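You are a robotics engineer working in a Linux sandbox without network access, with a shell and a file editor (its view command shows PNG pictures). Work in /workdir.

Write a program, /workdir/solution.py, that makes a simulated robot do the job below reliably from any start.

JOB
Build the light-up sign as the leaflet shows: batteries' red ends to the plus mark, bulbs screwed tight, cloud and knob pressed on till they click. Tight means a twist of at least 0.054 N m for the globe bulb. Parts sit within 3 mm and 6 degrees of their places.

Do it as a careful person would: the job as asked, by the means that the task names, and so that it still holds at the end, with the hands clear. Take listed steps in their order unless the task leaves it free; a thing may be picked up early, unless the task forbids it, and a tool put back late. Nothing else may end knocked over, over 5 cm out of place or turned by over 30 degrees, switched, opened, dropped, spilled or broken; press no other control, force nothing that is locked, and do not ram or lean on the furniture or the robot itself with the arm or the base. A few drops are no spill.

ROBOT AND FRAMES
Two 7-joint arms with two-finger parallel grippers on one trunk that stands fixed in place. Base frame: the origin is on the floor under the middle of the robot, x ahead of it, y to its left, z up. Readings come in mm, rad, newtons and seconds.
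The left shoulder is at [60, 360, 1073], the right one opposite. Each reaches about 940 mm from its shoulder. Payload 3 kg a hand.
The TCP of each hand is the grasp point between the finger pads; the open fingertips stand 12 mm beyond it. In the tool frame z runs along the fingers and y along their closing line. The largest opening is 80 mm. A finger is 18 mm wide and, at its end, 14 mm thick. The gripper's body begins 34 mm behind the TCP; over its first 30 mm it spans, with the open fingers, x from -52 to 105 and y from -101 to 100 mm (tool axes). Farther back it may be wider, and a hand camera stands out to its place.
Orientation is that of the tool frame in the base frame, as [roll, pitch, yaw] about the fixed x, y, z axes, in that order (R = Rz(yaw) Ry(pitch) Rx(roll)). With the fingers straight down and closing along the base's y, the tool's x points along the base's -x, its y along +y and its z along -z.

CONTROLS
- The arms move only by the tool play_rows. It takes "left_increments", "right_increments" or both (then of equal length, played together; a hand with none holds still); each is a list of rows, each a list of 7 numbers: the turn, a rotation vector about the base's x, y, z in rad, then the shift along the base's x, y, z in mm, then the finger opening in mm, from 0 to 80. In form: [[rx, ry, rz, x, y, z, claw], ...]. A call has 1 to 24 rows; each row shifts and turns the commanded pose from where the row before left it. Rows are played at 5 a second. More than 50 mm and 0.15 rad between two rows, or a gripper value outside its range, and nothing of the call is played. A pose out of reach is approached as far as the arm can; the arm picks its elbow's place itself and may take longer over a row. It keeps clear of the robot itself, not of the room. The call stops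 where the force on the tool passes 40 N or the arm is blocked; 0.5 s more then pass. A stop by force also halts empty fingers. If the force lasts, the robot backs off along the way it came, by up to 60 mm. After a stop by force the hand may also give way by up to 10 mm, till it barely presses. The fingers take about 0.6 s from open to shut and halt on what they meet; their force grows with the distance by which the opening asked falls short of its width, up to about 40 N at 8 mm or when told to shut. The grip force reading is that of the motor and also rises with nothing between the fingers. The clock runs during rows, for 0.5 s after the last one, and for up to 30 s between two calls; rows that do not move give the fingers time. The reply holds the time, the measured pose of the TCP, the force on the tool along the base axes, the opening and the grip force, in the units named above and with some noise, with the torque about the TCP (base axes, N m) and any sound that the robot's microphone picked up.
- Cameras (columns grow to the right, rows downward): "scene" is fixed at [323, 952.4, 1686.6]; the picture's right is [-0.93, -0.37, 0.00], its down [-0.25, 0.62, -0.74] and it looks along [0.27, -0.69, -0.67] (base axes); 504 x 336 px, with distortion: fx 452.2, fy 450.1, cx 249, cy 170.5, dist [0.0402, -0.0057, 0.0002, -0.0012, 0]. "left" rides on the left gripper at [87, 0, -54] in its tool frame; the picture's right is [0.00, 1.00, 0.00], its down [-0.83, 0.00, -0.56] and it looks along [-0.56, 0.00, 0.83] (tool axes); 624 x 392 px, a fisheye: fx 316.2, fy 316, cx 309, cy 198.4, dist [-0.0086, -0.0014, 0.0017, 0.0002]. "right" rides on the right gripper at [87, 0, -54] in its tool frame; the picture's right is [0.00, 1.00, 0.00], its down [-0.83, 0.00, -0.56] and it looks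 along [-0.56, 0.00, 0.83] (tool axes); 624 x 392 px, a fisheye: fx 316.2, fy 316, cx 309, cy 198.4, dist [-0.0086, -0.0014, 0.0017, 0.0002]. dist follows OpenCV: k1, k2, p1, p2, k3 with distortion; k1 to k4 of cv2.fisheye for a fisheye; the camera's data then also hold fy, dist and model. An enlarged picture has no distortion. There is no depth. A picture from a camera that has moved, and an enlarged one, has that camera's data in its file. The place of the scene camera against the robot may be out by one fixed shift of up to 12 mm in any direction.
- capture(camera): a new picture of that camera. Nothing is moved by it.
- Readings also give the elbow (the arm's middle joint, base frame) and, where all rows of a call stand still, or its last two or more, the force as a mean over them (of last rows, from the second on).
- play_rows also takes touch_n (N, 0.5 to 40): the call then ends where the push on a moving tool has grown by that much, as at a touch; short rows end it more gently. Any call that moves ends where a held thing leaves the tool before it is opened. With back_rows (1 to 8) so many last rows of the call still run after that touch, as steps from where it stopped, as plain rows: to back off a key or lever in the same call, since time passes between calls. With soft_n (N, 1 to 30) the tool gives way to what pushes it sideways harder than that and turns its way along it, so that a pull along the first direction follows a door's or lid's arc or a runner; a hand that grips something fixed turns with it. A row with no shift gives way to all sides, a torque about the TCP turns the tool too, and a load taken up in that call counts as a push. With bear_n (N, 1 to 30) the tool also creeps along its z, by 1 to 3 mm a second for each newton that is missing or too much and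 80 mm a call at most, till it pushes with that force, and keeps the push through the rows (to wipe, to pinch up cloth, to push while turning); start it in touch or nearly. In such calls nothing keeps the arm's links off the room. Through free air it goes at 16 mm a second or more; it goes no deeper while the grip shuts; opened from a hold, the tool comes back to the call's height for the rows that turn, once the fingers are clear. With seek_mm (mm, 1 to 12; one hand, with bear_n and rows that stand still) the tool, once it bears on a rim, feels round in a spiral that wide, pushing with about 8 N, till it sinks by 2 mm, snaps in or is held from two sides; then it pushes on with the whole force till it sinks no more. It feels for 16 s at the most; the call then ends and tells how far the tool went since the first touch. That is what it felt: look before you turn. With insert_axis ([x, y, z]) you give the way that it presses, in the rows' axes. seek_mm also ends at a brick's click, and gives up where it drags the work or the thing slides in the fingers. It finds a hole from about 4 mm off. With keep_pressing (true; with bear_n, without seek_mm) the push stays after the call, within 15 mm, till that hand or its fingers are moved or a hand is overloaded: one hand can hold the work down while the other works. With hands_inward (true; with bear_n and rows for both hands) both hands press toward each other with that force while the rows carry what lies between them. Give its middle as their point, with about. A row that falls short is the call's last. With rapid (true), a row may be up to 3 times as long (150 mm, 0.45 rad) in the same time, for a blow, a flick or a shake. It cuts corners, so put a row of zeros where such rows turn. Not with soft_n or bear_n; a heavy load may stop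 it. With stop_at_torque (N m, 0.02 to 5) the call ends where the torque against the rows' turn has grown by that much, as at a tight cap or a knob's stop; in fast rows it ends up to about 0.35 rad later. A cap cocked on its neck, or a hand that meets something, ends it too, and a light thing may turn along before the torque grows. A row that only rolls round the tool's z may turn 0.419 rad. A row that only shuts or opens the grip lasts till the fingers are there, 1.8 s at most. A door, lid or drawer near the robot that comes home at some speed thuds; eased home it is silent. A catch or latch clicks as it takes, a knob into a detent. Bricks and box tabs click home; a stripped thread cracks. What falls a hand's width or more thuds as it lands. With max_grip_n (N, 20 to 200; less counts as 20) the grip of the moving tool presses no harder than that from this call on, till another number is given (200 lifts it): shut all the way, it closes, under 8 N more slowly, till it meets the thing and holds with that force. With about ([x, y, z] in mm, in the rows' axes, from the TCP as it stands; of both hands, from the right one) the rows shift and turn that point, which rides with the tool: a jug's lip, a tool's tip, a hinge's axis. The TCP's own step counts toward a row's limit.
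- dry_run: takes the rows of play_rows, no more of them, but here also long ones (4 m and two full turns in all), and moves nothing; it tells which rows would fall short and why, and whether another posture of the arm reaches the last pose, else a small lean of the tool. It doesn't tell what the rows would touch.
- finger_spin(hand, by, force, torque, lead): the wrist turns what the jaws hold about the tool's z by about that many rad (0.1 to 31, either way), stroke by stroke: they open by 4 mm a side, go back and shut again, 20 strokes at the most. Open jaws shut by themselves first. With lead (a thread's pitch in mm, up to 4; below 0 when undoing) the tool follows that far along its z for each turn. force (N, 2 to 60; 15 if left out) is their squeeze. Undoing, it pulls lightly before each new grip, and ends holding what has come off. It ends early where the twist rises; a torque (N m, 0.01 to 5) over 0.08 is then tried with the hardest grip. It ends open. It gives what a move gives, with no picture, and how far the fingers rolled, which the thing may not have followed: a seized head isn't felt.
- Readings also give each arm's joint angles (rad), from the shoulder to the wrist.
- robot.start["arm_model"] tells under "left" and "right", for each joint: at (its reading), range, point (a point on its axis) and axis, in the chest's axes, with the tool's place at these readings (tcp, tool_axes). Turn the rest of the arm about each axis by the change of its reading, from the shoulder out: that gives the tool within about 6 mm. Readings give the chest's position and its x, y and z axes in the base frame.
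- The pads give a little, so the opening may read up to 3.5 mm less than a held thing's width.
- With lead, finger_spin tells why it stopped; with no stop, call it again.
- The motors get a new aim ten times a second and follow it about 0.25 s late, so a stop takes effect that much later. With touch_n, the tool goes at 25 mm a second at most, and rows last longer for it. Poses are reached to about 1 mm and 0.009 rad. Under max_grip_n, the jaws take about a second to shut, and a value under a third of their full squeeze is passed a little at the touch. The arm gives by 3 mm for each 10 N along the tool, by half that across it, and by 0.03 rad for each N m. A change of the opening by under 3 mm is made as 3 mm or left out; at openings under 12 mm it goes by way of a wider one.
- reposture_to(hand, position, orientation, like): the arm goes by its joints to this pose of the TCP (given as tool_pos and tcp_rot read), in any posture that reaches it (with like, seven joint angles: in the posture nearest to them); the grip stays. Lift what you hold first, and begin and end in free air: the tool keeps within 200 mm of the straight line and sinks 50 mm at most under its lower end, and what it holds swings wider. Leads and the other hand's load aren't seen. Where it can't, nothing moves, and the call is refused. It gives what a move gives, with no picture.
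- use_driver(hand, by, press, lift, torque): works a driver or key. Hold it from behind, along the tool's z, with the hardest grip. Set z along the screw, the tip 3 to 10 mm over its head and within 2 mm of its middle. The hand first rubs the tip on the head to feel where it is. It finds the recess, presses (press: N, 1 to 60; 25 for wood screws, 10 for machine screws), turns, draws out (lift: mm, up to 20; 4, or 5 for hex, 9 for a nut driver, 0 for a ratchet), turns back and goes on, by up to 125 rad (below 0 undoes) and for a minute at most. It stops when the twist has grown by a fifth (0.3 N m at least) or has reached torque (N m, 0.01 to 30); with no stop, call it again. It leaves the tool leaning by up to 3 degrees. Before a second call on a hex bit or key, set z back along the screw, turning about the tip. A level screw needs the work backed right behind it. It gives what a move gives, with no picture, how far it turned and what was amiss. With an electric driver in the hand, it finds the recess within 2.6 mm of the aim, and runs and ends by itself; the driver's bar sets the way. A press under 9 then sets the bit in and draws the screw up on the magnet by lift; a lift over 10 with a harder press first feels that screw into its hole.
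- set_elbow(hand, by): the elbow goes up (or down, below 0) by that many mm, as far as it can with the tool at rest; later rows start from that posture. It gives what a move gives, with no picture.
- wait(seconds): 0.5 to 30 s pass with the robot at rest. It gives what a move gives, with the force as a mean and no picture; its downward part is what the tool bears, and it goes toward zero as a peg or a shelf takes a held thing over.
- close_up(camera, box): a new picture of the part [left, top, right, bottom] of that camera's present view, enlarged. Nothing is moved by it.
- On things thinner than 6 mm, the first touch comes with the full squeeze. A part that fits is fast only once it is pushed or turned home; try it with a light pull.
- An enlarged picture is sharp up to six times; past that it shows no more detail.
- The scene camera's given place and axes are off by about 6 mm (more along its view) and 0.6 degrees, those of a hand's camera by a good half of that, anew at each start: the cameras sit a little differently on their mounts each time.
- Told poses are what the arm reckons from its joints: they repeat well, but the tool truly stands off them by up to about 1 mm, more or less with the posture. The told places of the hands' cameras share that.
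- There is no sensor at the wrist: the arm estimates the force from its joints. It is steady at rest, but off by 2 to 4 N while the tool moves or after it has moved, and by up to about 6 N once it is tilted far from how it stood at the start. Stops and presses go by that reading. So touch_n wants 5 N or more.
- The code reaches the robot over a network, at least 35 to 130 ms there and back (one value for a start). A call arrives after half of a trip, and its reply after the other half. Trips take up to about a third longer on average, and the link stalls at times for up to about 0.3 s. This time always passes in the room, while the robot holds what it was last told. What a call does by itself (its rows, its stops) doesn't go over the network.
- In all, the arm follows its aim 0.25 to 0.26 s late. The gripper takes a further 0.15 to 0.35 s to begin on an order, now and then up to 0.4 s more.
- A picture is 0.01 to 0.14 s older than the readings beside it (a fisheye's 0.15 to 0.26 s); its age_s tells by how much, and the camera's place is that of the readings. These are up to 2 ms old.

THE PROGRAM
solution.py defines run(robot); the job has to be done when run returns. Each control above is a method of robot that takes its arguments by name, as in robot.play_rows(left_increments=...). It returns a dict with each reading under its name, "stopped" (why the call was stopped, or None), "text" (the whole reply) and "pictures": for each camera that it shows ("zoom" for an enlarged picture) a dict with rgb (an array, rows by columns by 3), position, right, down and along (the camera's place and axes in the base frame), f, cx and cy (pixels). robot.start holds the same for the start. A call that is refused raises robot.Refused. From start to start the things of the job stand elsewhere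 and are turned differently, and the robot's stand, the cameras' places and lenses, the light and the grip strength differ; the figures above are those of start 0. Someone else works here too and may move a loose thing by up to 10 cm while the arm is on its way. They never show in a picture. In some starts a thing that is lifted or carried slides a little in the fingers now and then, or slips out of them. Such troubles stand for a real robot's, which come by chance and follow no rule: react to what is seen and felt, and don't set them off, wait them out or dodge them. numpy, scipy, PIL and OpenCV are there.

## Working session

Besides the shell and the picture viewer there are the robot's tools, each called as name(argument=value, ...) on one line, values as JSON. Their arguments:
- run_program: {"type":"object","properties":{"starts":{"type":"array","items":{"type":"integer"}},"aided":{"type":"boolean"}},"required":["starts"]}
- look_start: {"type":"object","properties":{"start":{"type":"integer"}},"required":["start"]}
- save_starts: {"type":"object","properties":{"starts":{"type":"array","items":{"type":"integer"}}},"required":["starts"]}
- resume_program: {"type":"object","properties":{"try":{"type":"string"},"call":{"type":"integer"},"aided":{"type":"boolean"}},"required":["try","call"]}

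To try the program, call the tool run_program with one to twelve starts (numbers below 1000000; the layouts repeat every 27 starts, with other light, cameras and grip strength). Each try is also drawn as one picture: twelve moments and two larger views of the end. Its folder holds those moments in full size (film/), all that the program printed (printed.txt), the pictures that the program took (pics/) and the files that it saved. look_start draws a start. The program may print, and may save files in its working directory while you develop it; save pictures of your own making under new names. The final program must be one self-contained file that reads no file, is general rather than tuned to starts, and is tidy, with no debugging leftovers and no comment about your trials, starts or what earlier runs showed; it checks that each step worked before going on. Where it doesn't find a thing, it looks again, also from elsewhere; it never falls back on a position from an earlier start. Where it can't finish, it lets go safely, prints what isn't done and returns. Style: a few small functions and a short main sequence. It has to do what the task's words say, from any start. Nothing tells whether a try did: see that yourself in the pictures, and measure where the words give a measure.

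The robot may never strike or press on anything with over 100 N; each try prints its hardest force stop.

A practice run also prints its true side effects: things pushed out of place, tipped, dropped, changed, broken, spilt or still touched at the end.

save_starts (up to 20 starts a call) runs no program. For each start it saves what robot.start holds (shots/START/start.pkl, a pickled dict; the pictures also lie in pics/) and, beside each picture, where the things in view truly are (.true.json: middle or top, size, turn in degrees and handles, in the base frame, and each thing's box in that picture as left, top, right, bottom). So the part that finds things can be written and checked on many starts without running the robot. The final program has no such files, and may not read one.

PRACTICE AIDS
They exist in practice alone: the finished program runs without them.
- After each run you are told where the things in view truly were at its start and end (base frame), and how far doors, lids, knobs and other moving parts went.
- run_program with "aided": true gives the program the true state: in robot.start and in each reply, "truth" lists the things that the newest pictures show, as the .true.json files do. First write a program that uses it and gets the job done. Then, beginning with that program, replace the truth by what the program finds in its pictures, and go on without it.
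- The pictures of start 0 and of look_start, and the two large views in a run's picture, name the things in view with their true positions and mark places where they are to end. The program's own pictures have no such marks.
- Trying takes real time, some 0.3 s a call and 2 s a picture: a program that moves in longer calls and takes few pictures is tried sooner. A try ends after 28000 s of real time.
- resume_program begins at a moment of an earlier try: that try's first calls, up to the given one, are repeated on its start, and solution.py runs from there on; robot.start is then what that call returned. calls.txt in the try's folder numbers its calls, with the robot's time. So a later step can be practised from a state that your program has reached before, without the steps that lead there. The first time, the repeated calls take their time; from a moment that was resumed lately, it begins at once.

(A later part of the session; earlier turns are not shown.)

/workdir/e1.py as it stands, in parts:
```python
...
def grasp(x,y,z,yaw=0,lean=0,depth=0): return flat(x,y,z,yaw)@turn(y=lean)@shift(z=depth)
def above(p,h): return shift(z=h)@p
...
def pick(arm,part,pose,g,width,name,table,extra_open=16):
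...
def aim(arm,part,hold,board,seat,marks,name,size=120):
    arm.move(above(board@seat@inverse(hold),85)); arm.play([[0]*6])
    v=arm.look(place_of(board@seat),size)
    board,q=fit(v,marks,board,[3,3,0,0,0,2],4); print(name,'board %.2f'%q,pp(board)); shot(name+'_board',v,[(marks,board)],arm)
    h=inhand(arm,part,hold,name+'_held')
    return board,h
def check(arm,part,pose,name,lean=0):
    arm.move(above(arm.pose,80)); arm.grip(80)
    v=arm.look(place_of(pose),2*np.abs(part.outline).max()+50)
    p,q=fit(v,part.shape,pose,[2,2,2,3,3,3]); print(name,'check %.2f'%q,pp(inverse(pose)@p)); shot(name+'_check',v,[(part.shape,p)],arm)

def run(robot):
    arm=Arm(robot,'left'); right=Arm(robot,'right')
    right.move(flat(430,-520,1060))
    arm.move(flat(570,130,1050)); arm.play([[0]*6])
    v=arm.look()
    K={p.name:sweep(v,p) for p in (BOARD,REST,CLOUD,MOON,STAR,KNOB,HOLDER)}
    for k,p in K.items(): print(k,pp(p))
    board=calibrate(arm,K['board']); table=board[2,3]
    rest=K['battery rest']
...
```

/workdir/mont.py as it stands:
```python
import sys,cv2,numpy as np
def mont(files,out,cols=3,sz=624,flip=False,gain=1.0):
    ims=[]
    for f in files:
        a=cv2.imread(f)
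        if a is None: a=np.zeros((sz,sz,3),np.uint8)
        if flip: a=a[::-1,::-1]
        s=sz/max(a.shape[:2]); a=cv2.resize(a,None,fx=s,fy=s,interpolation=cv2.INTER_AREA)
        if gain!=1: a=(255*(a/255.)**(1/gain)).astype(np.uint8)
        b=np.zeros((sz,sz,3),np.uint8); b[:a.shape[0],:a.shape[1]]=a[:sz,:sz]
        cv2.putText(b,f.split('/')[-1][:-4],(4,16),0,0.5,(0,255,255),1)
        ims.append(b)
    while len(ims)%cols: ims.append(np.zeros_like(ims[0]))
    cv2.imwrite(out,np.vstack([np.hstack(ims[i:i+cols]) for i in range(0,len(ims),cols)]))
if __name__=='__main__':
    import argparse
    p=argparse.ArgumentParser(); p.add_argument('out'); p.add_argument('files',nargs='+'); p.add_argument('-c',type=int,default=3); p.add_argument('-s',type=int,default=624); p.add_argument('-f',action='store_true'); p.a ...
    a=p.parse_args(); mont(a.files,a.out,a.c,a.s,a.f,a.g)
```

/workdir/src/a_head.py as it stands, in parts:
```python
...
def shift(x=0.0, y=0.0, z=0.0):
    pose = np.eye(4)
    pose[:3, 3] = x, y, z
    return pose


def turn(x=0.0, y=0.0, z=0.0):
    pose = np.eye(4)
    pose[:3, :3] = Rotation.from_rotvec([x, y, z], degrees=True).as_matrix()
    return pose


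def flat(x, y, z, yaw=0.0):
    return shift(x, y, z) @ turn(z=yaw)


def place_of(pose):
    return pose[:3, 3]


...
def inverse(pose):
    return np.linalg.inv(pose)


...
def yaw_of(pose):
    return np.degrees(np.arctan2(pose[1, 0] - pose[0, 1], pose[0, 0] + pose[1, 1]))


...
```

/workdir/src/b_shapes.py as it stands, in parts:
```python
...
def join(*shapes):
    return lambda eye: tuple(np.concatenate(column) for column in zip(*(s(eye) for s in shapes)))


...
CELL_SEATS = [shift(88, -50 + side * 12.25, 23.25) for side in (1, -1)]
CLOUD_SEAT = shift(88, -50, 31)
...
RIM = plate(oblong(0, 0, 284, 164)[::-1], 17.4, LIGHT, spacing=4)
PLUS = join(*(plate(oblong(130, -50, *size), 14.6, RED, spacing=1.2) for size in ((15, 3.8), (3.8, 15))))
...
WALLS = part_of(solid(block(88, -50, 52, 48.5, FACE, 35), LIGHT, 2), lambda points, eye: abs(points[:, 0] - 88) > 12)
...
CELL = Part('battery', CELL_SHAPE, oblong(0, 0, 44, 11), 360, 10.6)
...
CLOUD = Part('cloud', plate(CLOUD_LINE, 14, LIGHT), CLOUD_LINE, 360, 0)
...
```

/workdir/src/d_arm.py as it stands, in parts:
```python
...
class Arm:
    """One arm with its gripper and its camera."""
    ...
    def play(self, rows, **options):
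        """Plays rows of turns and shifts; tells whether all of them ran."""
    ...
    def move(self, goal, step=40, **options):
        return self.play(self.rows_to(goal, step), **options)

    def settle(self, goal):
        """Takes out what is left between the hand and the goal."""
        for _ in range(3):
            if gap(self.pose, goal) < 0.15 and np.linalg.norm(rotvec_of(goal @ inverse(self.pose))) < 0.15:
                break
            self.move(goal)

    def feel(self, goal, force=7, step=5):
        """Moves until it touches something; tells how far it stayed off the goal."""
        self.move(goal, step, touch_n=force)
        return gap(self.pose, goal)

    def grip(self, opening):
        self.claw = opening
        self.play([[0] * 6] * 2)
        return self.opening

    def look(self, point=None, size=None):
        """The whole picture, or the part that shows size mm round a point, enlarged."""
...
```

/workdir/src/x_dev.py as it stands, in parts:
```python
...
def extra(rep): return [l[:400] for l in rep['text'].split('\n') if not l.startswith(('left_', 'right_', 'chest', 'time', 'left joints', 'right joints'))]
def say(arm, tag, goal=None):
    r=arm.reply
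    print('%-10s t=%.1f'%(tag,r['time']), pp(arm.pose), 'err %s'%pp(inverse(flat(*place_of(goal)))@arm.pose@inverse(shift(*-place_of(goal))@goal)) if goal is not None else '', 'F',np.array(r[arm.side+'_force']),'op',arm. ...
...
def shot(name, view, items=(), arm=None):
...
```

View /workdir/pics/m1.png

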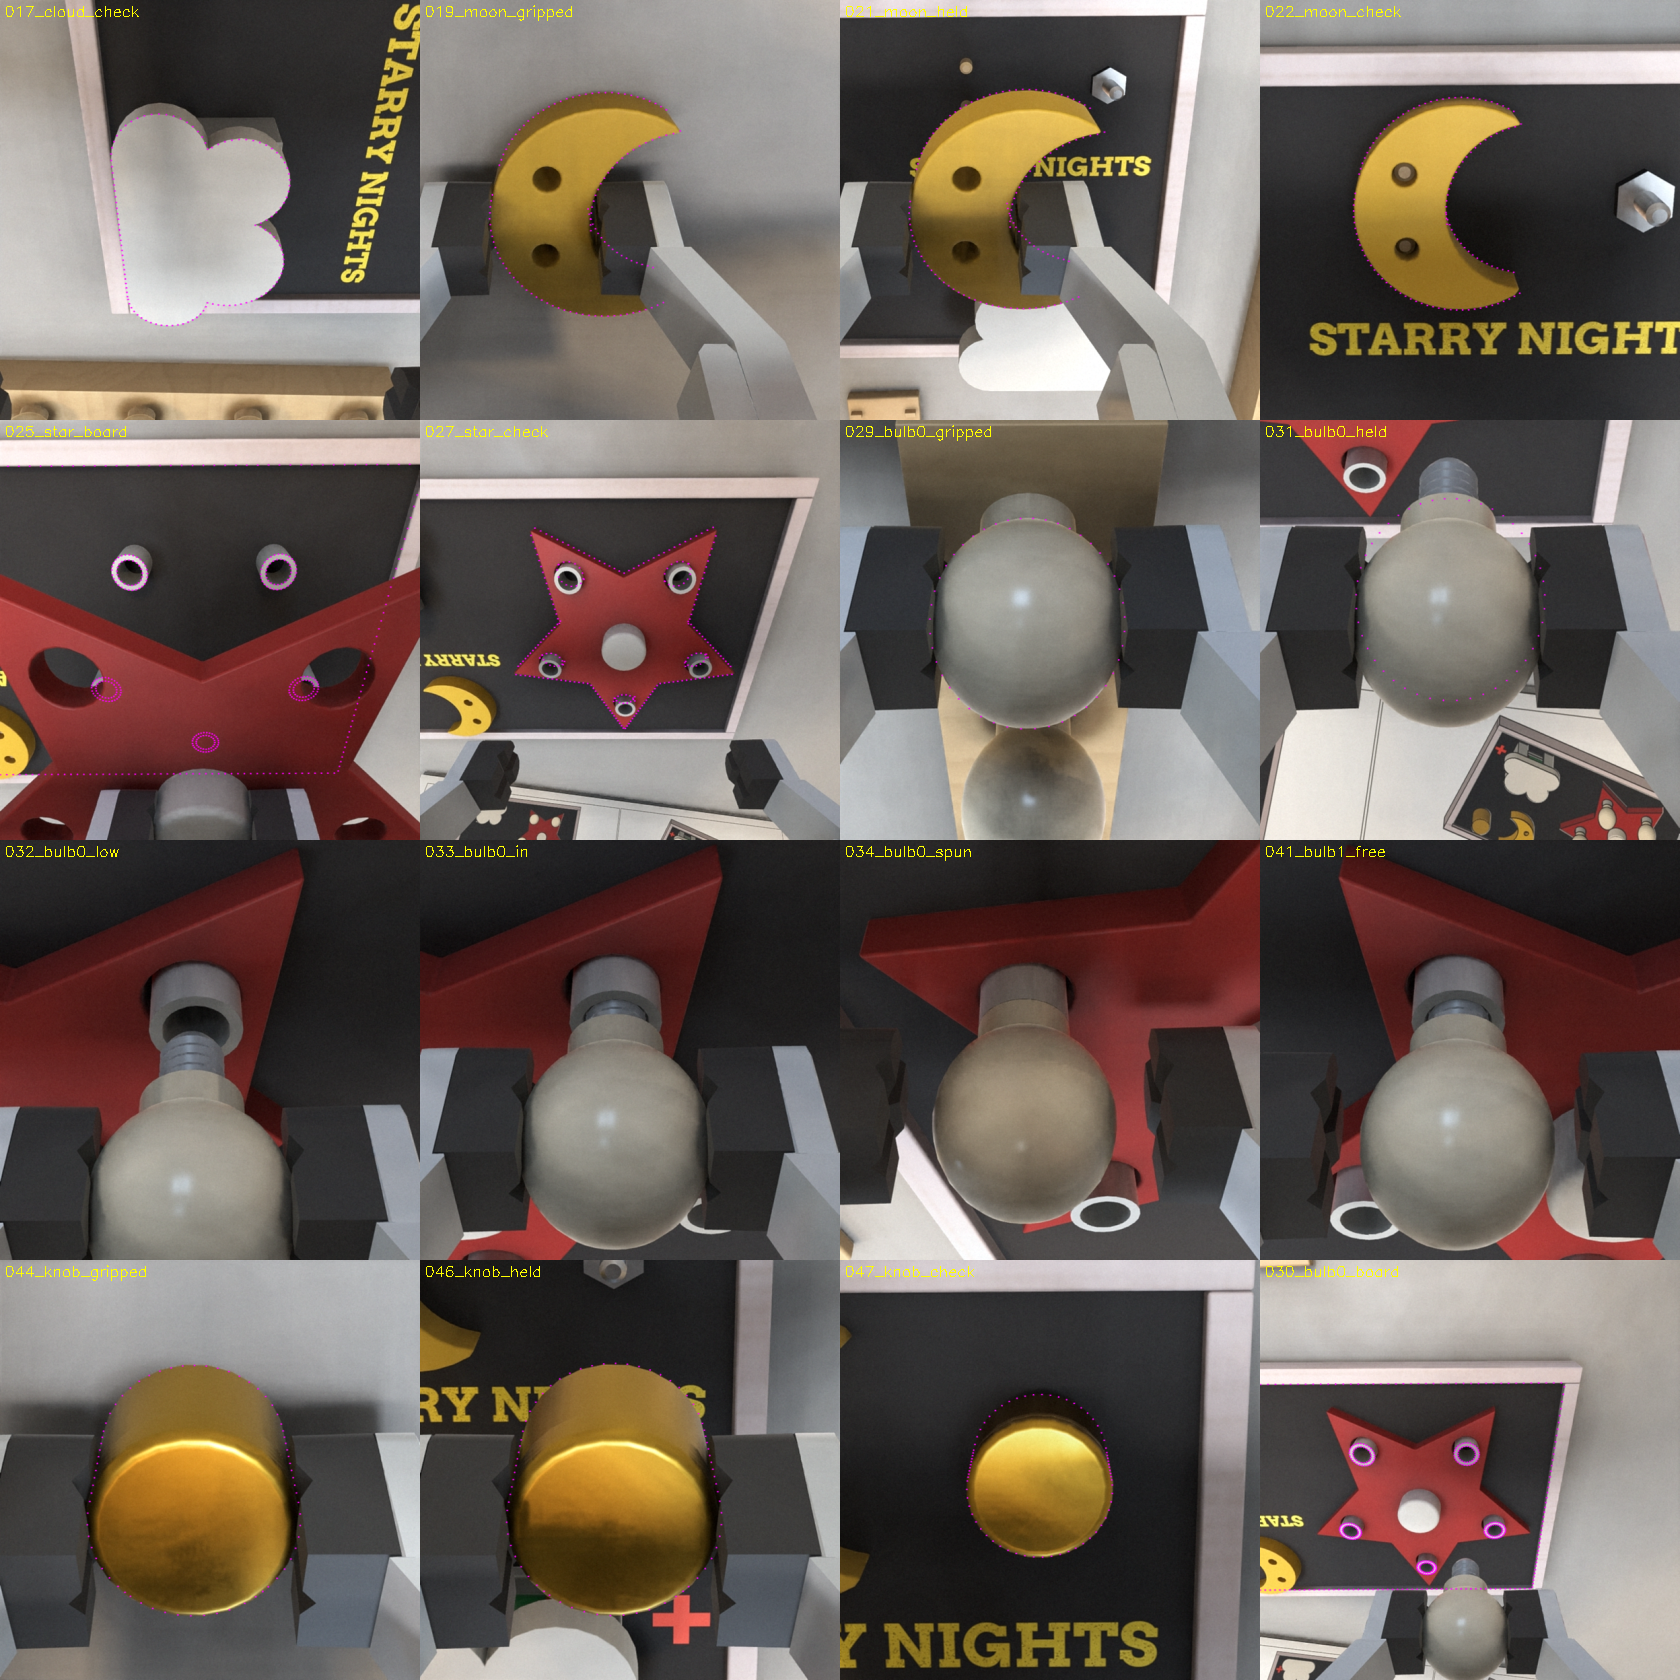

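```bash
cd /workdir
python3 - <<'EOF'
s=open('/workdir/e1.py').read()
open('/workdir/e_lib.py','w').write(s[:s.index('def run(robot)')])
EOF
cat > e2.py <<'EOF'
def run(robot):
    arm=Arm(robot,'left'); arm.mount=np.array([2.32,1.25,2.88,0,-0.02,0.21])
    board=flat(767.9,85.24,739.79,-88.77); table=739.79
    boxmarks=join(WALLS,PLUS,RIM)
    for k in (0,1):
        arm.claw=0; top=board@CELL_SEATS[k]@shift(z=5.25+13)
        arm.move(above(top,25)); arm.settle(above(top,25)); arm.feel(above(top,-3),7,1); say(arm,'touch',top)
        for f in (5,10,15,20,25,30):
            arm.play([[0]*6]*8,bear_n=f); say(arm,'bear%d'%f,top)
        arm.move(above(top,25)); arm.settle(above(top,25)); arm.feel(above(top,-3),7,1); say(arm,'touch',top)
        arm.move(above(top,30))
    check(arm,CELL,board@CELL_SEATS[1],'c')
    hold=pick(arm,CLOUD,flat(598.9,205.8,table,-76),grasp(-3.5,-0.9,17),51,'cloud',table)
    arm.grip(0)
    board,h2=aim(arm,CLOUD,hold,board,CLOUD_SEAT,boxmarks,'cloud')
    goal=board@CLOUD_SEAT@inverse(hold)
    arm.move(above(goal,20)); say(arm,'low',above(goal,20))
    for h,gain in ((14,1),(10,0.6),(7,1)):
        arm.feel(above(goal,h)); say(arm,'low',above(goal,h))
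        for i in range(4):
            arm.play([[0,0,0,*(gain*(place_of(above(goal,h))-place_of(arm.pose)))]]); say(arm,'fix',above(goal,h))
    arm.feel(above(goal,-8),7,1); say(arm,'in',goal)
    for f in (5,10,15,20,25,30):
        arm.play([[0]*6]*8,bear_n=f); say(arm,'bear%d'%f,goal)
    arm.grip(62); say(arm,'open',goal)
    check(arm,CLOUD,board@CLOUD_SEAT,'cloud')
    arm.claw=0; top=board@CLOUD_SEAT@shift(z=14+13)
    arm.move(above(top,25)); arm.feel(above(top,-3),7,1); say(arm,'touch',top)
    for f in (10,20,30):
        arm.play([[0]*6]*8,bear_n=f); say(arm,'bear%d'%f,top)
    arm.move(above(top,25)); arm.feel(above(top,-3),7,1); say(arm,'touch',top)
    arm.move(above(top,10)); arm.grip(62); arm.move(above(goal,0),5,touch_n=7); arm.grip(30); say(arm,'grip',goal)
    arm.feel(above(goal,10),10,1); say(arm,'pull',goal)
    shot('pull',arm.look(),[],arm)
    arm.feel(above(goal,-2),7,1); arm.grip(62); arm.move(above(goal,80))
EOF
cat > mk.sh <<'EOF'
cat src/a_head.py src/b_shapes.py src/c_vision.py src/d_arm.py src/x_dev.py e_lib.py $1 > solution.py; python3 -c "import solution"
EOF
cat > show.sh <<'EOF'
grep -v -E '^(left_|right_|chest|time)' runs/$1*/printed.txt | sed 's/the force on the tool changed by as much as was asked; the commanded pose now lies on the row.s line, as far along as the tool got/TOUCH/' | cut -c1-${2:-330}
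EOF
sh mk.sh e2.py
```

```text
(no output)
```

resume_program(try="008_start2", call=86)

```text
start 2: the program ran to its end; ended at 254 s after 105 calls; force stops 0; side effects: none; picture: runs/009_start2/film.png
truly, at the start (base frame, mm): sign board middle [766.0, 85.0, 757.0], turned -89.0 degrees; large star middle [795.0, 355.0, 751.0], turned -92.0 degrees; crescent moon middle [637.0, 379.0, 745.0], turned -107.0 degrees; globe bulb middle [581.0, -136.0, 767.0], turned -90.0 degrees; globe bulb middle [636.0, -136.0, 767.0], turned -90.0 degrees; globe bulb middle [691.0, -136.0, 767.0], turned -90.0 degrees; globe bulb middle [746.0, -137.0, 767.0], turned -90.0 degrees; globe bulb middle [801.0, -137.0, 767.0], turned -90.0 degrees; small battery middle [578.0, 75.0, 751.0], turned -87.0 degrees; small battery middle [620.0, 77.0, 751.0], turned -87.0 degrees; cloud cover middle [599.0, 206.0, 747.0], turned -76.0 degrees; dimmer knob middle [584.0, 20.0, 748.0], turned -54.0 degrees; bulb holder middle [691.0, -136.0, 749.0], turned -90.0 degrees; battery rest middle [599.0, 76.0, 744.0], turned -87.0 degrees
truly, at the end (base frame, mm): sign board middle [768.0, 84.0, 757.0], turned -89.0 degrees; large star middle [795.0, 355.0, 751.0], turned -92.0 degrees; crescent moon middle [637.0, 379.0, 745.0], turned -107.0 degrees; globe bulb middle [581.0, -136.0, 767.0], turned -90.0 degrees; globe bulb middle [636.0, -136.0, 767.0], turned -90.0 degrees; globe bulb middle [691.0, -136.0, 767.0], turned -90.0 degrees; globe bulb middle [746.0, -137.0, 767.0], turned -90.0 degrees; globe bulb middle [801.0, -137.0, 767.0], turned -90.0 degrees; cloud cover middle [720.0, -5.0, 777.0], turned -89.0 degrees; dimmer knob middle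 [584.0, 20.0, 748.0], turned -54.0 degrees; bulb holder middle [691.0, -136.0, 749.0], turned -90.0 degrees; battery rest middle [599.0, 76.0, 744.0], turned -87.0 degrees; leaflet middle [1070.0, 124.0, 873.0], turned -103.0 degrees
.12   0.09 -88.9 ] err [0.24 0.62 0.3 ] [0.06 0.   0.24] F [-1.2 -0.3  1.4] op 50.2 gf 28.3 ["stopped in row 13 (left hand): the force on the tool changed by as much as was asked; the commanded pose now lies on the row's line, as far along as the tool got"]
bear5      t=204.9 [719.5   0.1 788.4] [ -0.12   0.09 -88.79] err [0.34 0.62 0.2 ] [0.06 0.   0.36] F [-2.8  0.7  4.7] op 50.2 gf 27.8 []
bear10     t=207.1 [719.5  -0.  788.3] [ -0.12   0.02 -88.67] err [0.34 0.52 0.1 ] [ 0.06 -0.07  0.47] F [-5.4  2.4 10.2] op 50.2 gf 28.4 []
bear15     t=209.3 [719.6  -0.  788.3] [ -0.17   0.03 -88.61] err [0.44 0.52 0.1 ] [ 0.   -0.06  0.53] F [-8.4  3.6 15.7] op 50.2 gf 28.1 []
bear20     t=211.6 [719.6  -0.1 788.2] [ -0.17   0.03 -88.61] err [0.44 0.42 0.  ] [ 0.   -0.06  0.53] F [-10.    4.9  19.2] op 50.2 gf 28.2 []
bear25     t=213.8 [719.9  -0.3 787.6] [ -0.57   0.02 -88.61] err [ 0.74  0.22 -0.6 ] [-0.4  -0.07  0.53] F [-11.2   6.2  25.6] op 50.2 gf 28.3 []
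bear30     t=216.0 [719.5  -0.2 784.5] [ -0.58   0.19 -88.61] err [ 0.34  0.32 -3.7 ] [-0.4   0.1   0.53] F [-14.3   7.7  29. ] op 50.2 gf 28.4 ['heard: snap']
open       t=218.3 [719.6  -0.3 784.5] [ -0.69   0.19 -88.5 ] err [ 0.44  0.22 -3.7 ] [-0.52  0.1   0.64] F [-0.5 -0.4  1. ] op 62.2 gf 0.0 []
cloud check 0.92 [-0.02  0.99 -0.76] [-0.66  0.27  0.24]
touch      t=230.2 [720.3  -3.5 796.7] [  0.    -0.02 -88.79] err [ 0.24  0.28 -1.09] [ 0.   -0.02 -0.02] F [-2.  -0.8  2.3] op 0.0 gf 23.4 ["stopped in row 5 (left hand): the force on the tool changed by as much as was asked; the commanded pose now lies on the row's line, as far along as the tool got"]
bear10     t=232.4 [720.4  -3.5 796.6] [  0.    -0.02 -88.79] err [ 0.34  0.28 -1.19] [ 0.   -0.02 -0.02] F [-5.2  1.2  9.1] op 0.0 gf 23.5 []
bear20     t=234.6 [720.5  -3.5 796.6] [  0.    -0.09 -88.73] err [ 0.44  0.28 -1.19] [ 0.   -0.09  0.04] F [-10.5   3.7  19.7] op 0.0 gf 23.2 []
bear30     t=236.9 [720.6  -3.5 796.6] [  0.    -0.09 -88.73] err [ 0.54  0.28 -1.19] [ 0.   -0.09  0.04] F [-15.7   7.   30. ] op 0.0 gf 23.0 []
touch      t=240.7 [719.8  -3.7 796.7] [  0.    -0.02 -88.79] err [-0.26  0.08 -1.09] [ 0.   -0.02 -0.02] F [-3.4 -0.8  4.1] op 0.0 gf 23.3 []
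grip       t=246.0 [718.5   0.2 789. ] [ -0.     0.03 -89.3 ] err [-0.66  0.72  0.8 ] [ 0.17 -0.06 -0.16] F [-1.1 -0.9  2.7] op 50.2 gf 29.7 []
pull       t=248.7 [720.   -1.  795.1] [ -0.58   0.6  -89.02] err [ 0.84 -0.48  6.9 ] [-0.41  0.51  0.12] F [-1.6  0.5 -4.3] op 50.2 gf 29.9 []
```

```bash
cd /workdir && sh show.sh 009 230; python3 mont.py pics/m1.png runs/009_start2/0*.png -c 4 -s 420
```

```text
touch      t=101.4 [732.6  -3.6 785.5] [ -0.28  -0.1  -88.67] err [ 0.55 -0.05  4.21] [-0.28 -0.1   0.1 ] F [ 0.2 -0.6  2.1] op 0.0 gf 23.3 ["stopped in row 24 (left hand): TOUCH"]
bear5      t=103.6 [732.1  -3.7 785.3] [ -0.28  -0.21 -88.67] err [ 0.05 -0.15  4.01] [-0.28 -0.21  0.1 ] F [ 0.2 -0.6  4.9] op 0.0 gf 23.5 []
bear10     t=105.8 [733.1  -3.8 784.7] [ -0.39  -0.33 -88.73] err [ 1.05 -0.25  3.41] [-0.39 -0.33  0.04] F [-0.3  0.2  9. ] op 0.0 gf 23.9 []
bear15     t=108.1 [733.2  -3.7 783.5] [ -0.39  -0.39 -88.67] err [ 1.15 -0.15  2.21] [-0.39 -0.39  0.1 ] F [-1.4  1.2 14.4] op 0.0 gf 23.9 []
bear20     t=110.3 [733.5  -3.7 780.5] [ -0.27  -0.5  -88.61] err [ 1.45 -0.15 -0.79] [-0.27 -0.5   0.16] F [-4.6  2.7 19.6] op 0.0 gf 23.7 ['heard: snap']
bear25     t=112.5 [733.7  -3.8 780.5] [ -0.27  -0.5  -88.61] err [ 1.65 -0.25 -0.79] [-0.27 -0.5   0.16] F [-7.5  4.4 24.9] op 0.0 gf 23.9 []
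bear30     t=114.8 [733.8  -3.8 780.4] [ -0.27  -0.5  -88.61] err [ 1.75 -0.25 -0.89] [-0.27 -0.5   0.16] F [-9.4  5.4 28.6] op 0.0 gf 23.4 []
touch      t=125.3 [732.7  -3.4 780.7] [ -0.06  -0.02 -88.73] err [ 0.65  0.15 -0.59] [-0.06 -0.02  0.04] F [-0.7  0.4  7. ] op 0.0 gf 23.5 []
touch      t=136.8 [708.6  -3.6 781.3] [  0.    -0.02 -88.67] err [1.05 0.48 0.01] [ 0.   -0.02  0.1 ] F [-1.6  1.1  7.7] op 0.0 gf 23.5 ['heard: snap']
bear5      t=139.0 [708.5  -3.6 780.8] [  0.    -0.02 -88.67] err [ 0.95  0.48 -0.49] [ 0.   -0.02  0.1 ] F [-0.6  0.2  5.1] op 0.0 gf 23.7 []
bear10     t=141.2 [708.4  -3.5 780.9] [  0.    -0.02 -88.67] err [ 0.85  0.58 -0.39] [ 0.   -0.02  0.1 ] F [-2.9  1.7 10. ] op 0.0 gf 23.5 []
bear15     t=143.4 [708.6  -3.6 780.8] [  0.    -0.02 -88.67] err [ 1.05  0.48 -0.49] [ 0.   -0.02  0.1 ] F [-5.6  3.5 15.4] op 0.0 gf 23.0 []
bear20     t=145.7 [708.9  -3.7 780.8] [ -0.11  -0.21 -88.73] err [ 1.35  0.38 -0.49] [-0.11 -0.21  0.04] F [-5.6  4.4 20.3] op 0.0 gf 23.7 []
bear25     t=147.9 [708.9  -3.7 780.8] [ -0.11  -0.21 -88.73] err [ 1.35  0.38 -0.49] [-0.11 -0.21  0.04] F [-7.6  5.6 24.2] op 0.0 gf 23.8 []
bear30     t=150.1 [708.9  -3.9 780.5] [ -0.11  -0.21 -88.73] err [ 1.35  0.18 -0.79] [-0.11 -0.21  0.04] F [-10.7   7.7  31.1] op 0.0 gf 23.6 []
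touch      t=160.5 [708.1  -5.  780.7] [  0.12  -0.03 -89.07] err [ 0.55 -0.92 -0.59] [ 0.12 -0.03 -0.3 ] F [-1.9  0.   5.2] op 0.0 gf 23.7 []
c check 0.66 [-0.89  0.09  1.4 ] [ 0.02 -1.5  -0.37]
cloud 0.88 0.88 [599.1  205.71 739.79] [  0.     0.   -76.03]
over       t=172.0 [597.5 209.1 792.1] [ -0.11  -0.05 -76.01] err [0.12 0.21 0.31] [-0.11 -0.05  0.02] F [-0.9 -1.4  0.1] op 66.8 gf 0.1 []
down       t=175.0 [597.  209.1 756.6] [  0.28   0.05 -75.89] err [-0.38  0.21 -0.19] [0.28 0.05 0.14] F [-1.2 -0.3  0.7] op 66.8 gf 0.1 []
settled    t=177.5 [597.6 208.7 757.3] [ -0.19   0.05 -76.41] err [ 0.22 -0.19  0.51] [-0.19  0.05 -0.38] F [-1.5 -1.  -0.5] op 66.8 gf 0.0 []
grip       t=178.9 [597.5 208.7 757.2] [ -0.19   0.05 -76.41] err [ 0.12 -0.19  0.41] [-0.19  0.05 -0.38] F [-1.6 -1.  -0.3] op 50.2 gf 27.9 []
  inhand cloud_gripped 0.71 d [ 0.49  0.32 -0.14] [-0.26  0.18 -0.63]
lifted     t=181.4 [597.2 209.5 846.8] [  0.23   0.27 -75.89]  F [-1.2 -0.8 -0.9] op 50.2 gf 28.4 []
cloud board 0.60 [768.15  85.27 739.79] [  0.     0.   -88.76]
  inhand cloud_held 0.76 d [0.32 0.43 0.27] [-0.22  0.23 -0.62]
low        t=186.8 [719.8  -0.8 809.2] [ -0.12   0.03 -89.07] err [ 0.64 -0.28  1.  ] [ 0.06 -0.06  0.07] F [-0.9 -0.4  0.8] op 50.2 gf 27.9 []
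low        t=187.8 [719.   -0.6 802.1] [ -0.12   0.03 -89.01] err [-0.16 -0.08 -0.1 ] [ 0.06 -0.06  0.13] F [-1.3 -0.9  0.5] op 50.2 gf 27.7 []
fix        t=188.7 [718.9  -0.5 802.1] [ -0.12   0.03 -89.01] err [-0.26  0.02 -0.1 ] [ 0.06 -0.06  0.13] F [-1.1 -0.8  0.6] op 50.2 gf 28.1 []
fix        t=189.5 [719.7  -0.3 801.8] [ -0.12   0.09 -89.01] err [ 0.54  0.22 -0.4 ] [0.06 0.   0.13] F [-2.  -1.2  0.4] op 50.2 gf 28.1 []
fix        t=190.3 [719.2  -0.4 802.8] [ -0.12   0.03 -89.01] err [0.04 0.12 0.6 ] [ 0.06 -0.06  0.13] F [-1.7 -1.1 -0.2] op 50.2 gf 28.4 []
fix        t=191.2 [719.1  -0.3 802.4] [ -0.12   0.03 -89.01] err [-0.06  0.22  0.2 ] [ 0.06 -0.06  0.13] F [-1.7 -1.1  0.2] op 50.2 gf 28.0 []
low        t=192.0 [718.9  -0.6 797.3] [ -0.11  -0.04 -89.47] err [-0.26 -0.08 -0.9 ] [ 0.06 -0.12 -0.33] F [-2.  -1.3  1.1] op 50.2 gf 28.7 []
fix        t=192.8 [719.   -0.4 797.6] [ -0.     0.09 -89.42] err [-0.16  0.12 -0.6 ] [ 0.17  0.   -0.27] F [-2.  -0.9  1. ] op 50.2 gf 27.9 []
fix        t=193.6 [719.8  -0.2 798.5] [ -0.     0.09 -89.42] err [0.64 0.32 0.3 ] [ 0.17  0.   -0.27] F [-1.8 -1.1  0.7] op 50.2 gf 27.9 []
fix        t=194.4 [719.   -1.3 798.6] [ -0.     0.09 -89.42] err [-0.16 -0.78  0.4 ] [ 0.17  0.   -0.27] F [-1.8 -1.2  0.3] op 50.2 gf 28.0 []
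fix        t=195.3 [719.   -0.2 798.6] [ -0.     0.09 -89.42] err [-0.16  0.32  0.4 ] [ 0.17  0.   -0.27] F [-1.6 -1.7  0.1] op 50.2 gf 28.2 []
low        t=196.1 [719.1  -0.3 795.1] [ -0.     0.09 -89.42] err [-0.06  0.22 -0.1 ] [ 0.17  0.   -0.27] F [-1.7 -0.8  2. ] op 50.2 gf 28.6 []
fix        t=196.9 [719.1  -1.5 794.9] [ -0.     0.09 -89.42] err [-0.06 -0.98 -0.3 ] [ 0.17  0.   -0.27] F [-1.5  0.   1.8] op 50.2 gf 27.7 []
fix        t=197.8 [719.7  -0.3 794.8] [ -0.     0.09 -89.42] err [ 0.54  0.22 -0.4 ] [ 0.17  0.   -0.27] F [-1.3 -0.4  1.6] op 50.2 gf 27.3 []
fix        t=198.6 [719.   -0.4 795.9] [ -0.     0.09 -89.42] err [-0.16  0.12  0.7 ] [ 0.17  0.   -0.27] F [-0.8 -0.2  0.2] op 50.2 gf 28.2 []
fix        t=199.4 [718.9  -0.5 794.3] [ -0.     0.09 -89.42] err [-0.26  0.02 -0.9 ] [ 0.17  0.   -0.27] F [-0.8 -0.8  0.7] op 50.2 gf 28.2 []
in         t=202.7 [719.4   0.1 788.5] [ -0.12   0.09 -88.9 ] err [0.24 0.62 0.3 ] [0.06 0.   0.24] F [-1.2 -0.3  1.4] op 50.2 gf 28.3 ["stopped in row 13 (left hand): TOUCH"]
bear5      t=204.9 [719.5   0.1 788.4] [ -0.12   0.09 -88.79] err [0.34 0.62 0.2 ] [0.06 0.   0.36] F [-2.8  0.7  4.7] op 50.2 gf 27.8 []
bear10     t=207.1 [719.5  -0.  788.3] [ -0.12   0.02 -88.67] err [0.34 0.52 0.1 ] [ 0.06 -0.07  0.47] F [-5.4  2.4 10.2] op 50.2 gf 28.4 []
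bear15     t=209.3 [719.6  -0.  788.3] [ -0.17   0.03 -88.61] err [0.44 0.52 0.1 ] [ 0.   -0.06  0.53] F [-8.4  3.6 15.7] op 50.2 gf 28.1 []
bear20     t=211.6 [719.6  -0.1 788.2] [ -0.17   0.03 -88.61] err [0.44 0.42 0.  ] [ 0.   -0.06  0.53] F [-10.    4.9  19.2] op 50.2 gf 28.2 []
bear25     t=213.8 [719.9  -0.3 787.6] [ -0.57   0.02 -88.61] err [ 0.74  0.22 -0.6 ] [-0.4  -0.07  0.53] F [-11.2   6.2  25.6] op 50.2 gf 28.3 []
bear30     t=216.0 [719.5  -0.2 784.5] [ -0.58   0.19 -88.61] err [ 0.34  0.32 -3.7 ] [-0.4   0.1   0.53] F [-14.3   7.7  29. ] op 50.2 gf 28.4 ['heard: snap']
open       t=218.3 [719.6  -0.3 784.5] [ -0.69   0.19 -88.5 ] err [ 0.44  0.22 -3.7 ] [-0.52  0.1   0.64] F [-0.5 -0.4  1. ] op 62.2 gf 0.0 []
cloud check 0.92 [-0.02  0.99 -0.76] [-0.66  0.27  0.24]
touch      t=230.2 [720.3  -3.5 796.7] [  0.    -0.02 -88.79] err [ 0.24  0.28 -1.09] [ 0.   -0.02 -0.02] F [-2.  -0.8  2.3] op 0.0 gf 23.4 ["stopped in row 5 (left hand): TOUCH"]
bear10     t=232.4 [720.4  -3.5 796.6] [  0.    -0.02 -88.79] err [ 0.34  0.28 -1.19] [ 0.   -0.02 -0.02] F [-5.2  1.2  9.1] op 0.0 gf 23.5 []
bear20     t=234.6 [720.5  -3.5 796.6] [  0.    -0.09 -88.73] err [ 0.44  0.28 -1.19] [ 0.   -0.09  0.04] F [-10.5   3.7  19.7] op 0.0 gf 23.2 []
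bear30     t=236.9 [720.6  -3.5 796.6] [  0.    -0.09 -88.73] err [ 0.54  0.28 -1.19] [ 0.   -0.09  0.04] F [-15.7   7.   30. ] op 0.0 gf 23.0 []
touch      t=240.7 [719.8  -3.7 796.7] [  0.    -0.02 -88.79] err [-0.26  0.08 -1.09] [ 0.   -0.02 -0.02] F [-3.4 -0.8  4.1] op 0.0 gf 23.3 []
grip       t=246.0 [718.5   0.2 789. ] [ -0.     0.03 -89.3 ] err [-0.66  0.72  0.8 ] [ 0.17 -0.06 -0.16] F [-1.1 -0.9  2.7] op 50.2 gf 29.7 []
pull       t=248.7 [720.   -1.  795.1] [ -0.58   0.6  -89.02] err [ 0.84 -0.48  6.9 ] [-0.41  0.51  0.12] F [-1.6  0.5 -4.3] op 50.2 gf 29.9 []
```

```bash
cd /workdir
grep -n -B2 -A2 finger_spin runs/008_start2/calls.txt; tail -12 runs/008_start2/calls.txt
cat > e3.py <<'EOF'
def tq(arm,tag): print(tag,'yaw %.2f'%yaw_of(arm.pose),'z %.1f'%arm.pose[2,3],arm.reply['left_ft_torque'],arm.reply['left_force'],arm.reply['left_gripper_force'],extra(arm.reply))
def run(robot):
    arm=Arm(robot,'left'); arm.mount=np.array([2.32,1.25,2.88,0,-0.02,0.21])
    tq(arm,'start')
    for k in range(4): arm.play([[0,0,-0.02,0,0,0]]); tq(arm,'free')
    arm.move(arm.pose@turn(z=100)); 
    for k in range(4): arm.play([[0,0,-0.02,0,0,0]]); tq(arm,'free')
    arm.grip(0); tq(arm,'grip')
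    for k in range(60):
        arm.play([[0,0,-0.035,0,0,0]]); tq(arm,'turn')
        if k%20==19: shot('t',arm.look(),[],arm)
    arm.grip(36); tq(arm,'open')
    arm.move(above(arm.pose,80))
EOF
sh mk.sh e3.py
```

```text
220-220 246.8 s play_rows
221-221 246.9 s close_up
222:222 314.4 s finger_spin
223-223 314.5 s close_up
224-224 315.9 s play_rows
--
257-257 350.1 s close_up
258-258 351.6 s play_rows
259:259 418.5 s finger_spin
260-260 418.6 s close_up
261-261 420.1 s play_rows
285 444.8 s play_rows
286 445.7 s play_rows
287 446.5 s play_rows
288 447.3 s play_rows
289 451.6 s play_rows
290 453.9 s play_rows
291 456.6 s play_rows
292 458.6 s play_rows
293 459.9 s play_rows
294 461.7 s play_rows
295 461.8 s close_up
296 462.0 s capture
```

resume_program(try="008_start2", call=259)

```text
start 2: the program ran to its end; ended at 483 s after 76 calls; force stops 0; side effects: none; picture: runs/010_start2/film.png
truly, at the start (base frame, mm): sign board middle [766.0, 85.0, 757.0], turned -89.0 degrees; large star middle [795.0, 355.0, 751.0], turned -92.0 degrees; crescent moon middle [637.0, 379.0, 745.0], turned -107.0 degrees; globe bulb middle [581.0, -136.0, 767.0], turned -90.0 degrees; globe bulb middle [636.0, -136.0, 767.0], turned -90.0 degrees; globe bulb middle [691.0, -136.0, 767.0], turned -90.0 degrees; globe bulb middle [746.0, -137.0, 767.0], turned -90.0 degrees; globe bulb middle [801.0, -137.0, 767.0], turned -90.0 degrees; small battery middle [578.0, 75.0, 751.0], turned -87.0 degrees; small battery middle [620.0, 77.0, 751.0], turned -87.0 degrees; cloud cover middle [599.0, 206.0, 747.0], turned -76.0 degrees; dimmer knob middle [584.0, 20.0, 748.0], turned -54.0 degrees; bulb holder middle [691.0, -136.0, 749.0], turned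 -90.0 degrees; battery rest middle [599.0, 76.0, 744.0], turned -87.0 degrees
truly, at the end (base frame, mm): sign board middle [766.0, 85.0, 757.0], turned -88.0 degrees; large star middle [766.0, 145.0, 765.0], turned -89.0 degrees; crescent moon middle [820.0, 26.0, 759.0], turned -90.0 degrees; globe bulb middle [717.0, 173.0, 778.0], turned 102.0 degrees; globe bulb middle [718.0, 114.0, 778.0], turned 93.0 degrees; globe bulb middle [691.0, -136.0, 767.0], turned -90.0 degrees; globe bulb middle [746.0, -137.0, 767.0], turned -90.0 degrees; globe bulb middle [801.0, -137.0, 767.0], turned -90.0 degrees; small battery middle [731.0, -4.0, 768.0], turned -89.0 degrees; cloud cover middle [719.0, -4.0, 780.0], turned -89.0 degrees; dimmer knob middle [584.0, 20.0, 748.0], turned -54.0 degrees; battery rest middle [599.0, 76.0, 744.0], turned -87.0 degrees; bulb holder middle [691.0, -136.0, 749.0], turned -90.0 degrees; leaflet middle [1070.0, 124.0, 873.0], turned -103.0 degrees
, 0.4] 29.8 []
turn yaw -82.48 z 800.0 [0.17, -0.24, 0.26] [-1.8, -0.9, 1.1] 30.1 []
turn yaw -84.78 z 800.0 [0.19, -0.18, 0.18] [-0.6, -1.0, 1.7] 29.9 []
turn yaw -86.72 z 800.0 [0.14, -0.17, 0.15] [-1.0, -0.9, 1.2] 30.6 []
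turn yaw -88.73 z 800.0 [0.03, -0.2, 0.12] [-2.0, -0.6, 0.9] 30.3 []
turn yaw -90.68 z 800.1 [0.09, -0.09, 0.07] [-2.1, -1.0, 1.2] 30.2 []
turn yaw -92.68 z 800.1 [-0.04, -0.27, 0.09] [-1.9, -0.6, 0.0] 30.1 []
turn yaw -94.80 z 800.1 [-0.03, -0.24, 0.1] [-2.6, -0.6, 0.9] 30.0 []
turn yaw -97.09 z 800.2 [0.15, -0.14, -0.03] [-1.4, -1.4, 0.3] 29.8 []
turn yaw -98.98 z 800.2 [0.03, -0.24, 0.13] [-1.4, -1.1, 0.9] 30.4 []
turn yaw -100.70 z 800.2 [0.08, -0.18, 0.18] [-1.8, -1.0, 1.5] 30.0 []
turn yaw -102.65 z 800.2 [0.02, -0.15, 0.22] [-0.9, -0.9, 1.0] 29.7 []
turn yaw -104.60 z 800.2 [0.02, -0.12, 0.27] [-0.9, -1.1, 0.6] 29.8 []
turn yaw -106.49 z 800.2 [0.02, -0.11, 0.25] [-0.9, -0.9, 0.8] 29.9 []
turn yaw -108.38 z 800.2 [0.08, -0.12, 0.28] [-0.6, -0.8, 1.0] 30.3 []
turn yaw -110.62 z 800.2 [-0.1, -0.34, 0.22] [1.3, 0.6, 0.7] 29.6 []
turn yaw -112.62 z 800.2 [-0.04, -0.31, 0.27] [-1.6, -0.6, 0.6] 29.3 []
turn yaw -114.80 z 800.2 [-0.09, -0.3, 0.31] [-1.8, -0.3, 1.2] 29.6 []
turn yaw -116.58 z 800.2 [-0.04, -0.13, 0.23] [-1.0, -0.6, 1.3] 30.3 []
turn yaw -118.98 z 800.2 [0.13, -0.15, 0.22] [-1.2, -1.2, 0.1] 30.1 []
turn yaw -120.93 z 800.2 [0.17, -0.16, 0.19] [-0.9, -1.2, 0.0] 30.0 []
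turn yaw -122.99 z 800.2 [0.22, -0.13, 0.2] [-1.0, -1.4, -0.6] 29.8 []
turn yaw -124.77 z 800.3 [0.14, -0.08, 0.16] [-1.2, -1.0, -0.9] 29.9 []
turn yaw -127.00 z 800.3 [0.12, -0.14, 0.13] [-0.5, -1.2, -1.3] 30.0 []
turn yaw -128.89 z 800.3 [0.01, -0.03, 0.07] [-0.5, -0.3, -0.3] 30.2 []
turn yaw -131.01 z 800.3 [0.07, -0.09, 0.12] [-1.5, -0.5, -0.1] 30.4 []
turn yaw -132.90 z 800.3 [0.03, -0.15, 0.22] [-1.5, -0.3, 0.2] 30.2 []
turn yaw -134.79 z 800.3 [0.07, -0.06, 0.26] [-0.9, -0.4, -0.2] 29.8 []
turn yaw -136.68 z 800.3 [0.08, -0.13, 0.35] [-1.4, -0.7, 0.6] 30.5 []
turn yaw -138.63 z 800.3 [-0.09, -0.1, 0.27] [1.3, -0.5, 0.3] 29.6 []
turn yaw -140.81 z 800.3 [-0.1, -0.15, 0.31] [-0.6, -0.2, 0.5] 29.7 []
turn yaw -142.88 z 800.3 [-0.14, -0.15, 0.27] [-2.3, -0.3, 0.5] 29.9 []
turn yaw -144.82 z 800.3 [-0.13, -0.18, 0.25] [-1.4, -0.2, 0.6] 30.6 []
turn yaw -147.11 z 800.3 [-0.08, -0.18, 0.32] [-1.2, -0.2, 0.2] 30.3 []
turn yaw -149.00 z 800.3 [-0.08, -0.2, 0.24] [-1.2, -0.5, 0.2] 30.1 []
open yaw -149.52 z 800.2 [-0.05, -0.18, -0.03] [-1.3, -0.5, 0.1] 0.1 []
```

```bash
cd /workdir && sh show.sh 010 160
```

```text
start yaw -119.62 z 800.0 [0.05, -0.25, -0.04] [-1.6, -0.6, -0.6] 0.1 ['fingers rolled: 15.568', 'strokes: 7', 'stopped: the twist at the wrist rose to the torq
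free yaw -120.70 z 800.1 [0.08, -0.22, -0.02] [-1.7, -1.0, 0.1] 0.0 []
free yaw -122.02 z 800.2 [0.12, -0.12, 0.0] [-1.3, -1.3, 0.3] 0.0 []
free yaw -123.00 z 800.1 [0.14, -0.09, -0.02] [-1.3, -1.7, 0.5] 0.2 []
free yaw -124.43 z 800.2 [0.17, -0.16, -0.02] [-1.6, -1.4, 0.2] 0.0 []
free yaw -25.19 z 799.8 [0.05, -0.21, -0.09] [-1.3, -0.7, -1.0] 0.1 []
free yaw -26.62 z 799.8 [0.02, -0.16, -0.09] [-0.8, -0.2, -0.5] 0.1 []
free yaw -27.59 z 799.8 [0.02, -0.12, -0.13] [-0.2, -0.1, -0.7] 0.0 []
free yaw -28.63 z 799.7 [-0.06, -0.1, -0.04] [-0.5, -0.1, -0.3] 0.1 []
grip yaw -29.08 z 799.7 [-0.04, -0.21, -0.05] [-1.5, -0.6, -0.3] 29.6 []
turn yaw -30.51 z 799.7 [-0.14, -0.1, 0.03] [-0.8, -0.2, -0.1] 29.2 []
turn yaw -32.69 z 799.7 [-0.04, -0.07, 0.07] [-1.7, -1.2, 0.6] 30.0 []
turn yaw -34.70 z 799.7 [0.14, -0.01, 0.12] [-1.4, -0.6, 0.0] 30.0 []
turn yaw -36.88 z 799.7 [0.09, -0.09, 0.14] [-0.9, -0.8, 0.1] 29.5 []
turn yaw -38.82 z 799.7 [0.01, -0.14, 0.12] [-1.3, -0.6, 0.0] 29.8 []
turn yaw -40.48 z 799.7 [0.04, -0.06, 0.29] [-1.3, -0.6, 0.2] 29.8 []
turn yaw -42.38 z 799.7 [0.05, -0.17, 0.39] [-2.1, -0.9, -0.5] 30.0 []
turn yaw -44.21 z 799.7 [-0.02, -0.16, 0.4] [-2.0, 0.0, -0.4] 30.0 []
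turn yaw -46.33 z 799.7 [-0.05, -0.19, 0.37] [-1.5, 0.8, -0.1] 30.2 []
turn yaw -48.39 z 799.7 [-0.08, -0.17, 0.26] [-1.7, 0.8, -0.3] 30.0 []
turn yaw -50.40 z 799.7 [0.05, -0.21, 0.27] [-2.8, -0.6, -0.7] 29.8 []
turn yaw -52.52 z 799.7 [0.12, -0.27, 0.23] [-2.8, -1.4, -0.6] 29.4 []
turn yaw -54.69 z 799.8 [0.18, -0.22, 0.28] [-1.6, -0.8, 0.7] 30.1 []
turn yaw -56.53 z 799.8 [0.1, -0.24, 0.16] [-1.4, 0.4, 0.3] 29.7 []
turn yaw -58.48 z 799.8 [0.06, -0.25, 0.11] [-1.1, -0.7, 0.0] 30.2 []
turn yaw -60.71 z 799.8 [0.05, -0.26, 0.14] [-1.8, -0.9, 0.3] 30.2 []
turn yaw -62.66 z 799.8 [0.05, -0.22, 0.1] [-1.0, -0.7, 0.4] 30.1 []
turn yaw -64.89 z 799.9 [0.13, -0.23, 0.12] [-0.5, -0.4, 0.1] 29.7 []
turn yaw -66.90 z 799.9 [0.11, -0.18, 0.02] [-0.9, -0.3, 0.5] 30.7 []
turn yaw -68.84 z 799.9 [0.14, -0.2, 0.08] [-1.7, -0.8, 0.6] 30.2 []
turn yaw -70.51 z 799.9 [0.06, -0.31, 0.13] [-2.3, -1.2, 0.4] 29.9 []
turn yaw -72.51 z 799.9 [0.03, -0.28, 0.23] [-2.5, -0.8, 0.5] 29.7 []
turn yaw -74.52 z 799.9 [-0.01, -0.3, 0.44] [-1.8, -0.4, -0.4] 30.0 []
turn yaw -76.29 z 799.9 [-0.02, -0.25, 0.39] [-1.8, -0.9, 0.2] 30.1 []
turn yaw -78.41 z 799.9 [0.01, -0.24, 0.31] [-2.9, -0.6, 0.1] 29.7 []
turn yaw -80.36 z 799.9 [0.09, -0.18, 0.29] [-1.0, -0.9, 0.4] 29.8 []
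turn yaw -82.48 z 800.0 [0.17, -0.24, 0.26] [-1.8, -0.9, 1.1] 30.1 []
turn yaw -84.78 z 800.0 [0.19, -0.18, 0.18] [-0.6, -1.0, 1.7] 29.9 []
turn yaw -86.72 z 800.0 [0.14, -0.17, 0.15] [-1.0, -0.9, 1.2] 30.6 []
turn yaw -88.73 z 800.0 [0.03, -0.2, 0.12] [-2.0, -0.6, 0.9] 30.3 []
turn yaw -90.68 z 800.1 [0.09, -0.09, 0.07] [-2.1, -1.0, 1.2] 30.2 []
turn yaw -92.68 z 800.1 [-0.04, -0.27, 0.09] [-1.9, -0.6, 0.0] 30.1 []
turn yaw -94.80 z 800.1 [-0.03, -0.24, 0.1] [-2.6, -0.6, 0.9] 30.0 []
turn yaw -97.09 z 800.2 [0.15, -0.14, -0.03] [-1.4, -1.4, 0.3] 29.8 []
turn yaw -98.98 z 800.2 [0.03, -0.24, 0.13] [-1.4, -1.1, 0.9] 30.4 []
turn yaw -100.70 z 800.2 [0.08, -0.18, 0.18] [-1.8, -1.0, 1.5] 30.0 []
turn yaw -102.65 z 800.2 [0.02, -0.15, 0.22] [-0.9, -0.9, 1.0] 29.7 []
turn yaw -104.60 z 800.2 [0.02, -0.12, 0.27] [-0.9, -1.1, 0.6] 29.8 []
turn yaw -106.49 z 800.2 [0.02, -0.11, 0.25] [-0.9, -0.9, 0.8] 29.9 []
turn yaw -108.38 z 800.2 [0.08, -0.12, 0.28] [-0.6, -0.8, 1.0] 30.3 []
turn yaw -110.62 z 800.2 [-0.1, -0.34, 0.22] [1.3, 0.6, 0.7] 29.6 []
turn yaw -112.62 z 800.2 [-0.04, -0.31, 0.27] [-1.6, -0.6, 0.6] 29.3 []
turn yaw -114.80 z 800.2 [-0.09, -0.3, 0.31] [-1.8, -0.3, 1.2] 29.6 []
turn yaw -116.58 z 800.2 [-0.04, -0.13, 0.23] [-1.0, -0.6, 1.3] 30.3 []
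turn yaw -118.98 z 800.2 [0.13, -0.15, 0.22] [-1.2, -1.2, 0.1] 30.1 []
turn yaw -120.93 z 800.2 [0.17, -0.16, 0.19] [-0.9, -1.2, 0.0] 30.0 []
turn yaw -122.99 z 800.2 [0.22, -0.13, 0.2] [-1.0, -1.4, -0.6] 29.8 []
turn yaw -124.77 z 800.3 [0.14, -0.08, 0.16] [-1.2, -1.0, -0.9] 29.9 []
turn yaw -127.00 z 800.3 [0.12, -0.14, 0.13] [-0.5, -1.2, -1.3] 30.0 []
turn yaw -128.89 z 800.3 [0.01, -0.03, 0.07] [-0.5, -0.3, -0.3] 30.2 []
turn yaw -131.01 z 800.3 [0.07, -0.09, 0.12] [-1.5, -0.5, -0.1] 30.4 []
turn yaw -132.90 z 800.3 [0.03, -0.15, 0.22] [-1.5, -0.3, 0.2] 30.2 []
turn yaw -134.79 z 800.3 [0.07, -0.06, 0.26] [-0.9, -0.4, -0.2] 29.8 []
turn yaw -136.68 z 800.3 [0.08, -0.13, 0.35] [-1.4, -0.7, 0.6] 30.5 []
turn yaw -138.63 z 800.3 [-0.09, -0.1, 0.27] [1.3, -0.5, 0.3] 29.6 []
turn yaw -140.81 z 800.3 [-0.1, -0.15, 0.31] [-0.6, -0.2, 0.5] 29.7 []
turn yaw -142.88 z 800.3 [-0.14, -0.15, 0.27] [-2.3, -0.3, 0.5] 29.9 []
turn yaw -144.82 z 800.3 [-0.13, -0.18, 0.25] [-1.4, -0.2, 0.6] 30.6 []
turn yaw -147.11 z 800.3 [-0.08, -0.18, 0.32] [-1.2, -0.2, 0.2] 30.3 []
turn yaw -149.00 z 800.3 [-0.08, -0.2, 0.24] [-1.2, -0.5, 0.2] 30.1 []
open yaw -149.52 z 800.2 [-0.05, -0.18, -0.03] [-1.3, -0.5, 0.1] 0.1 []
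```

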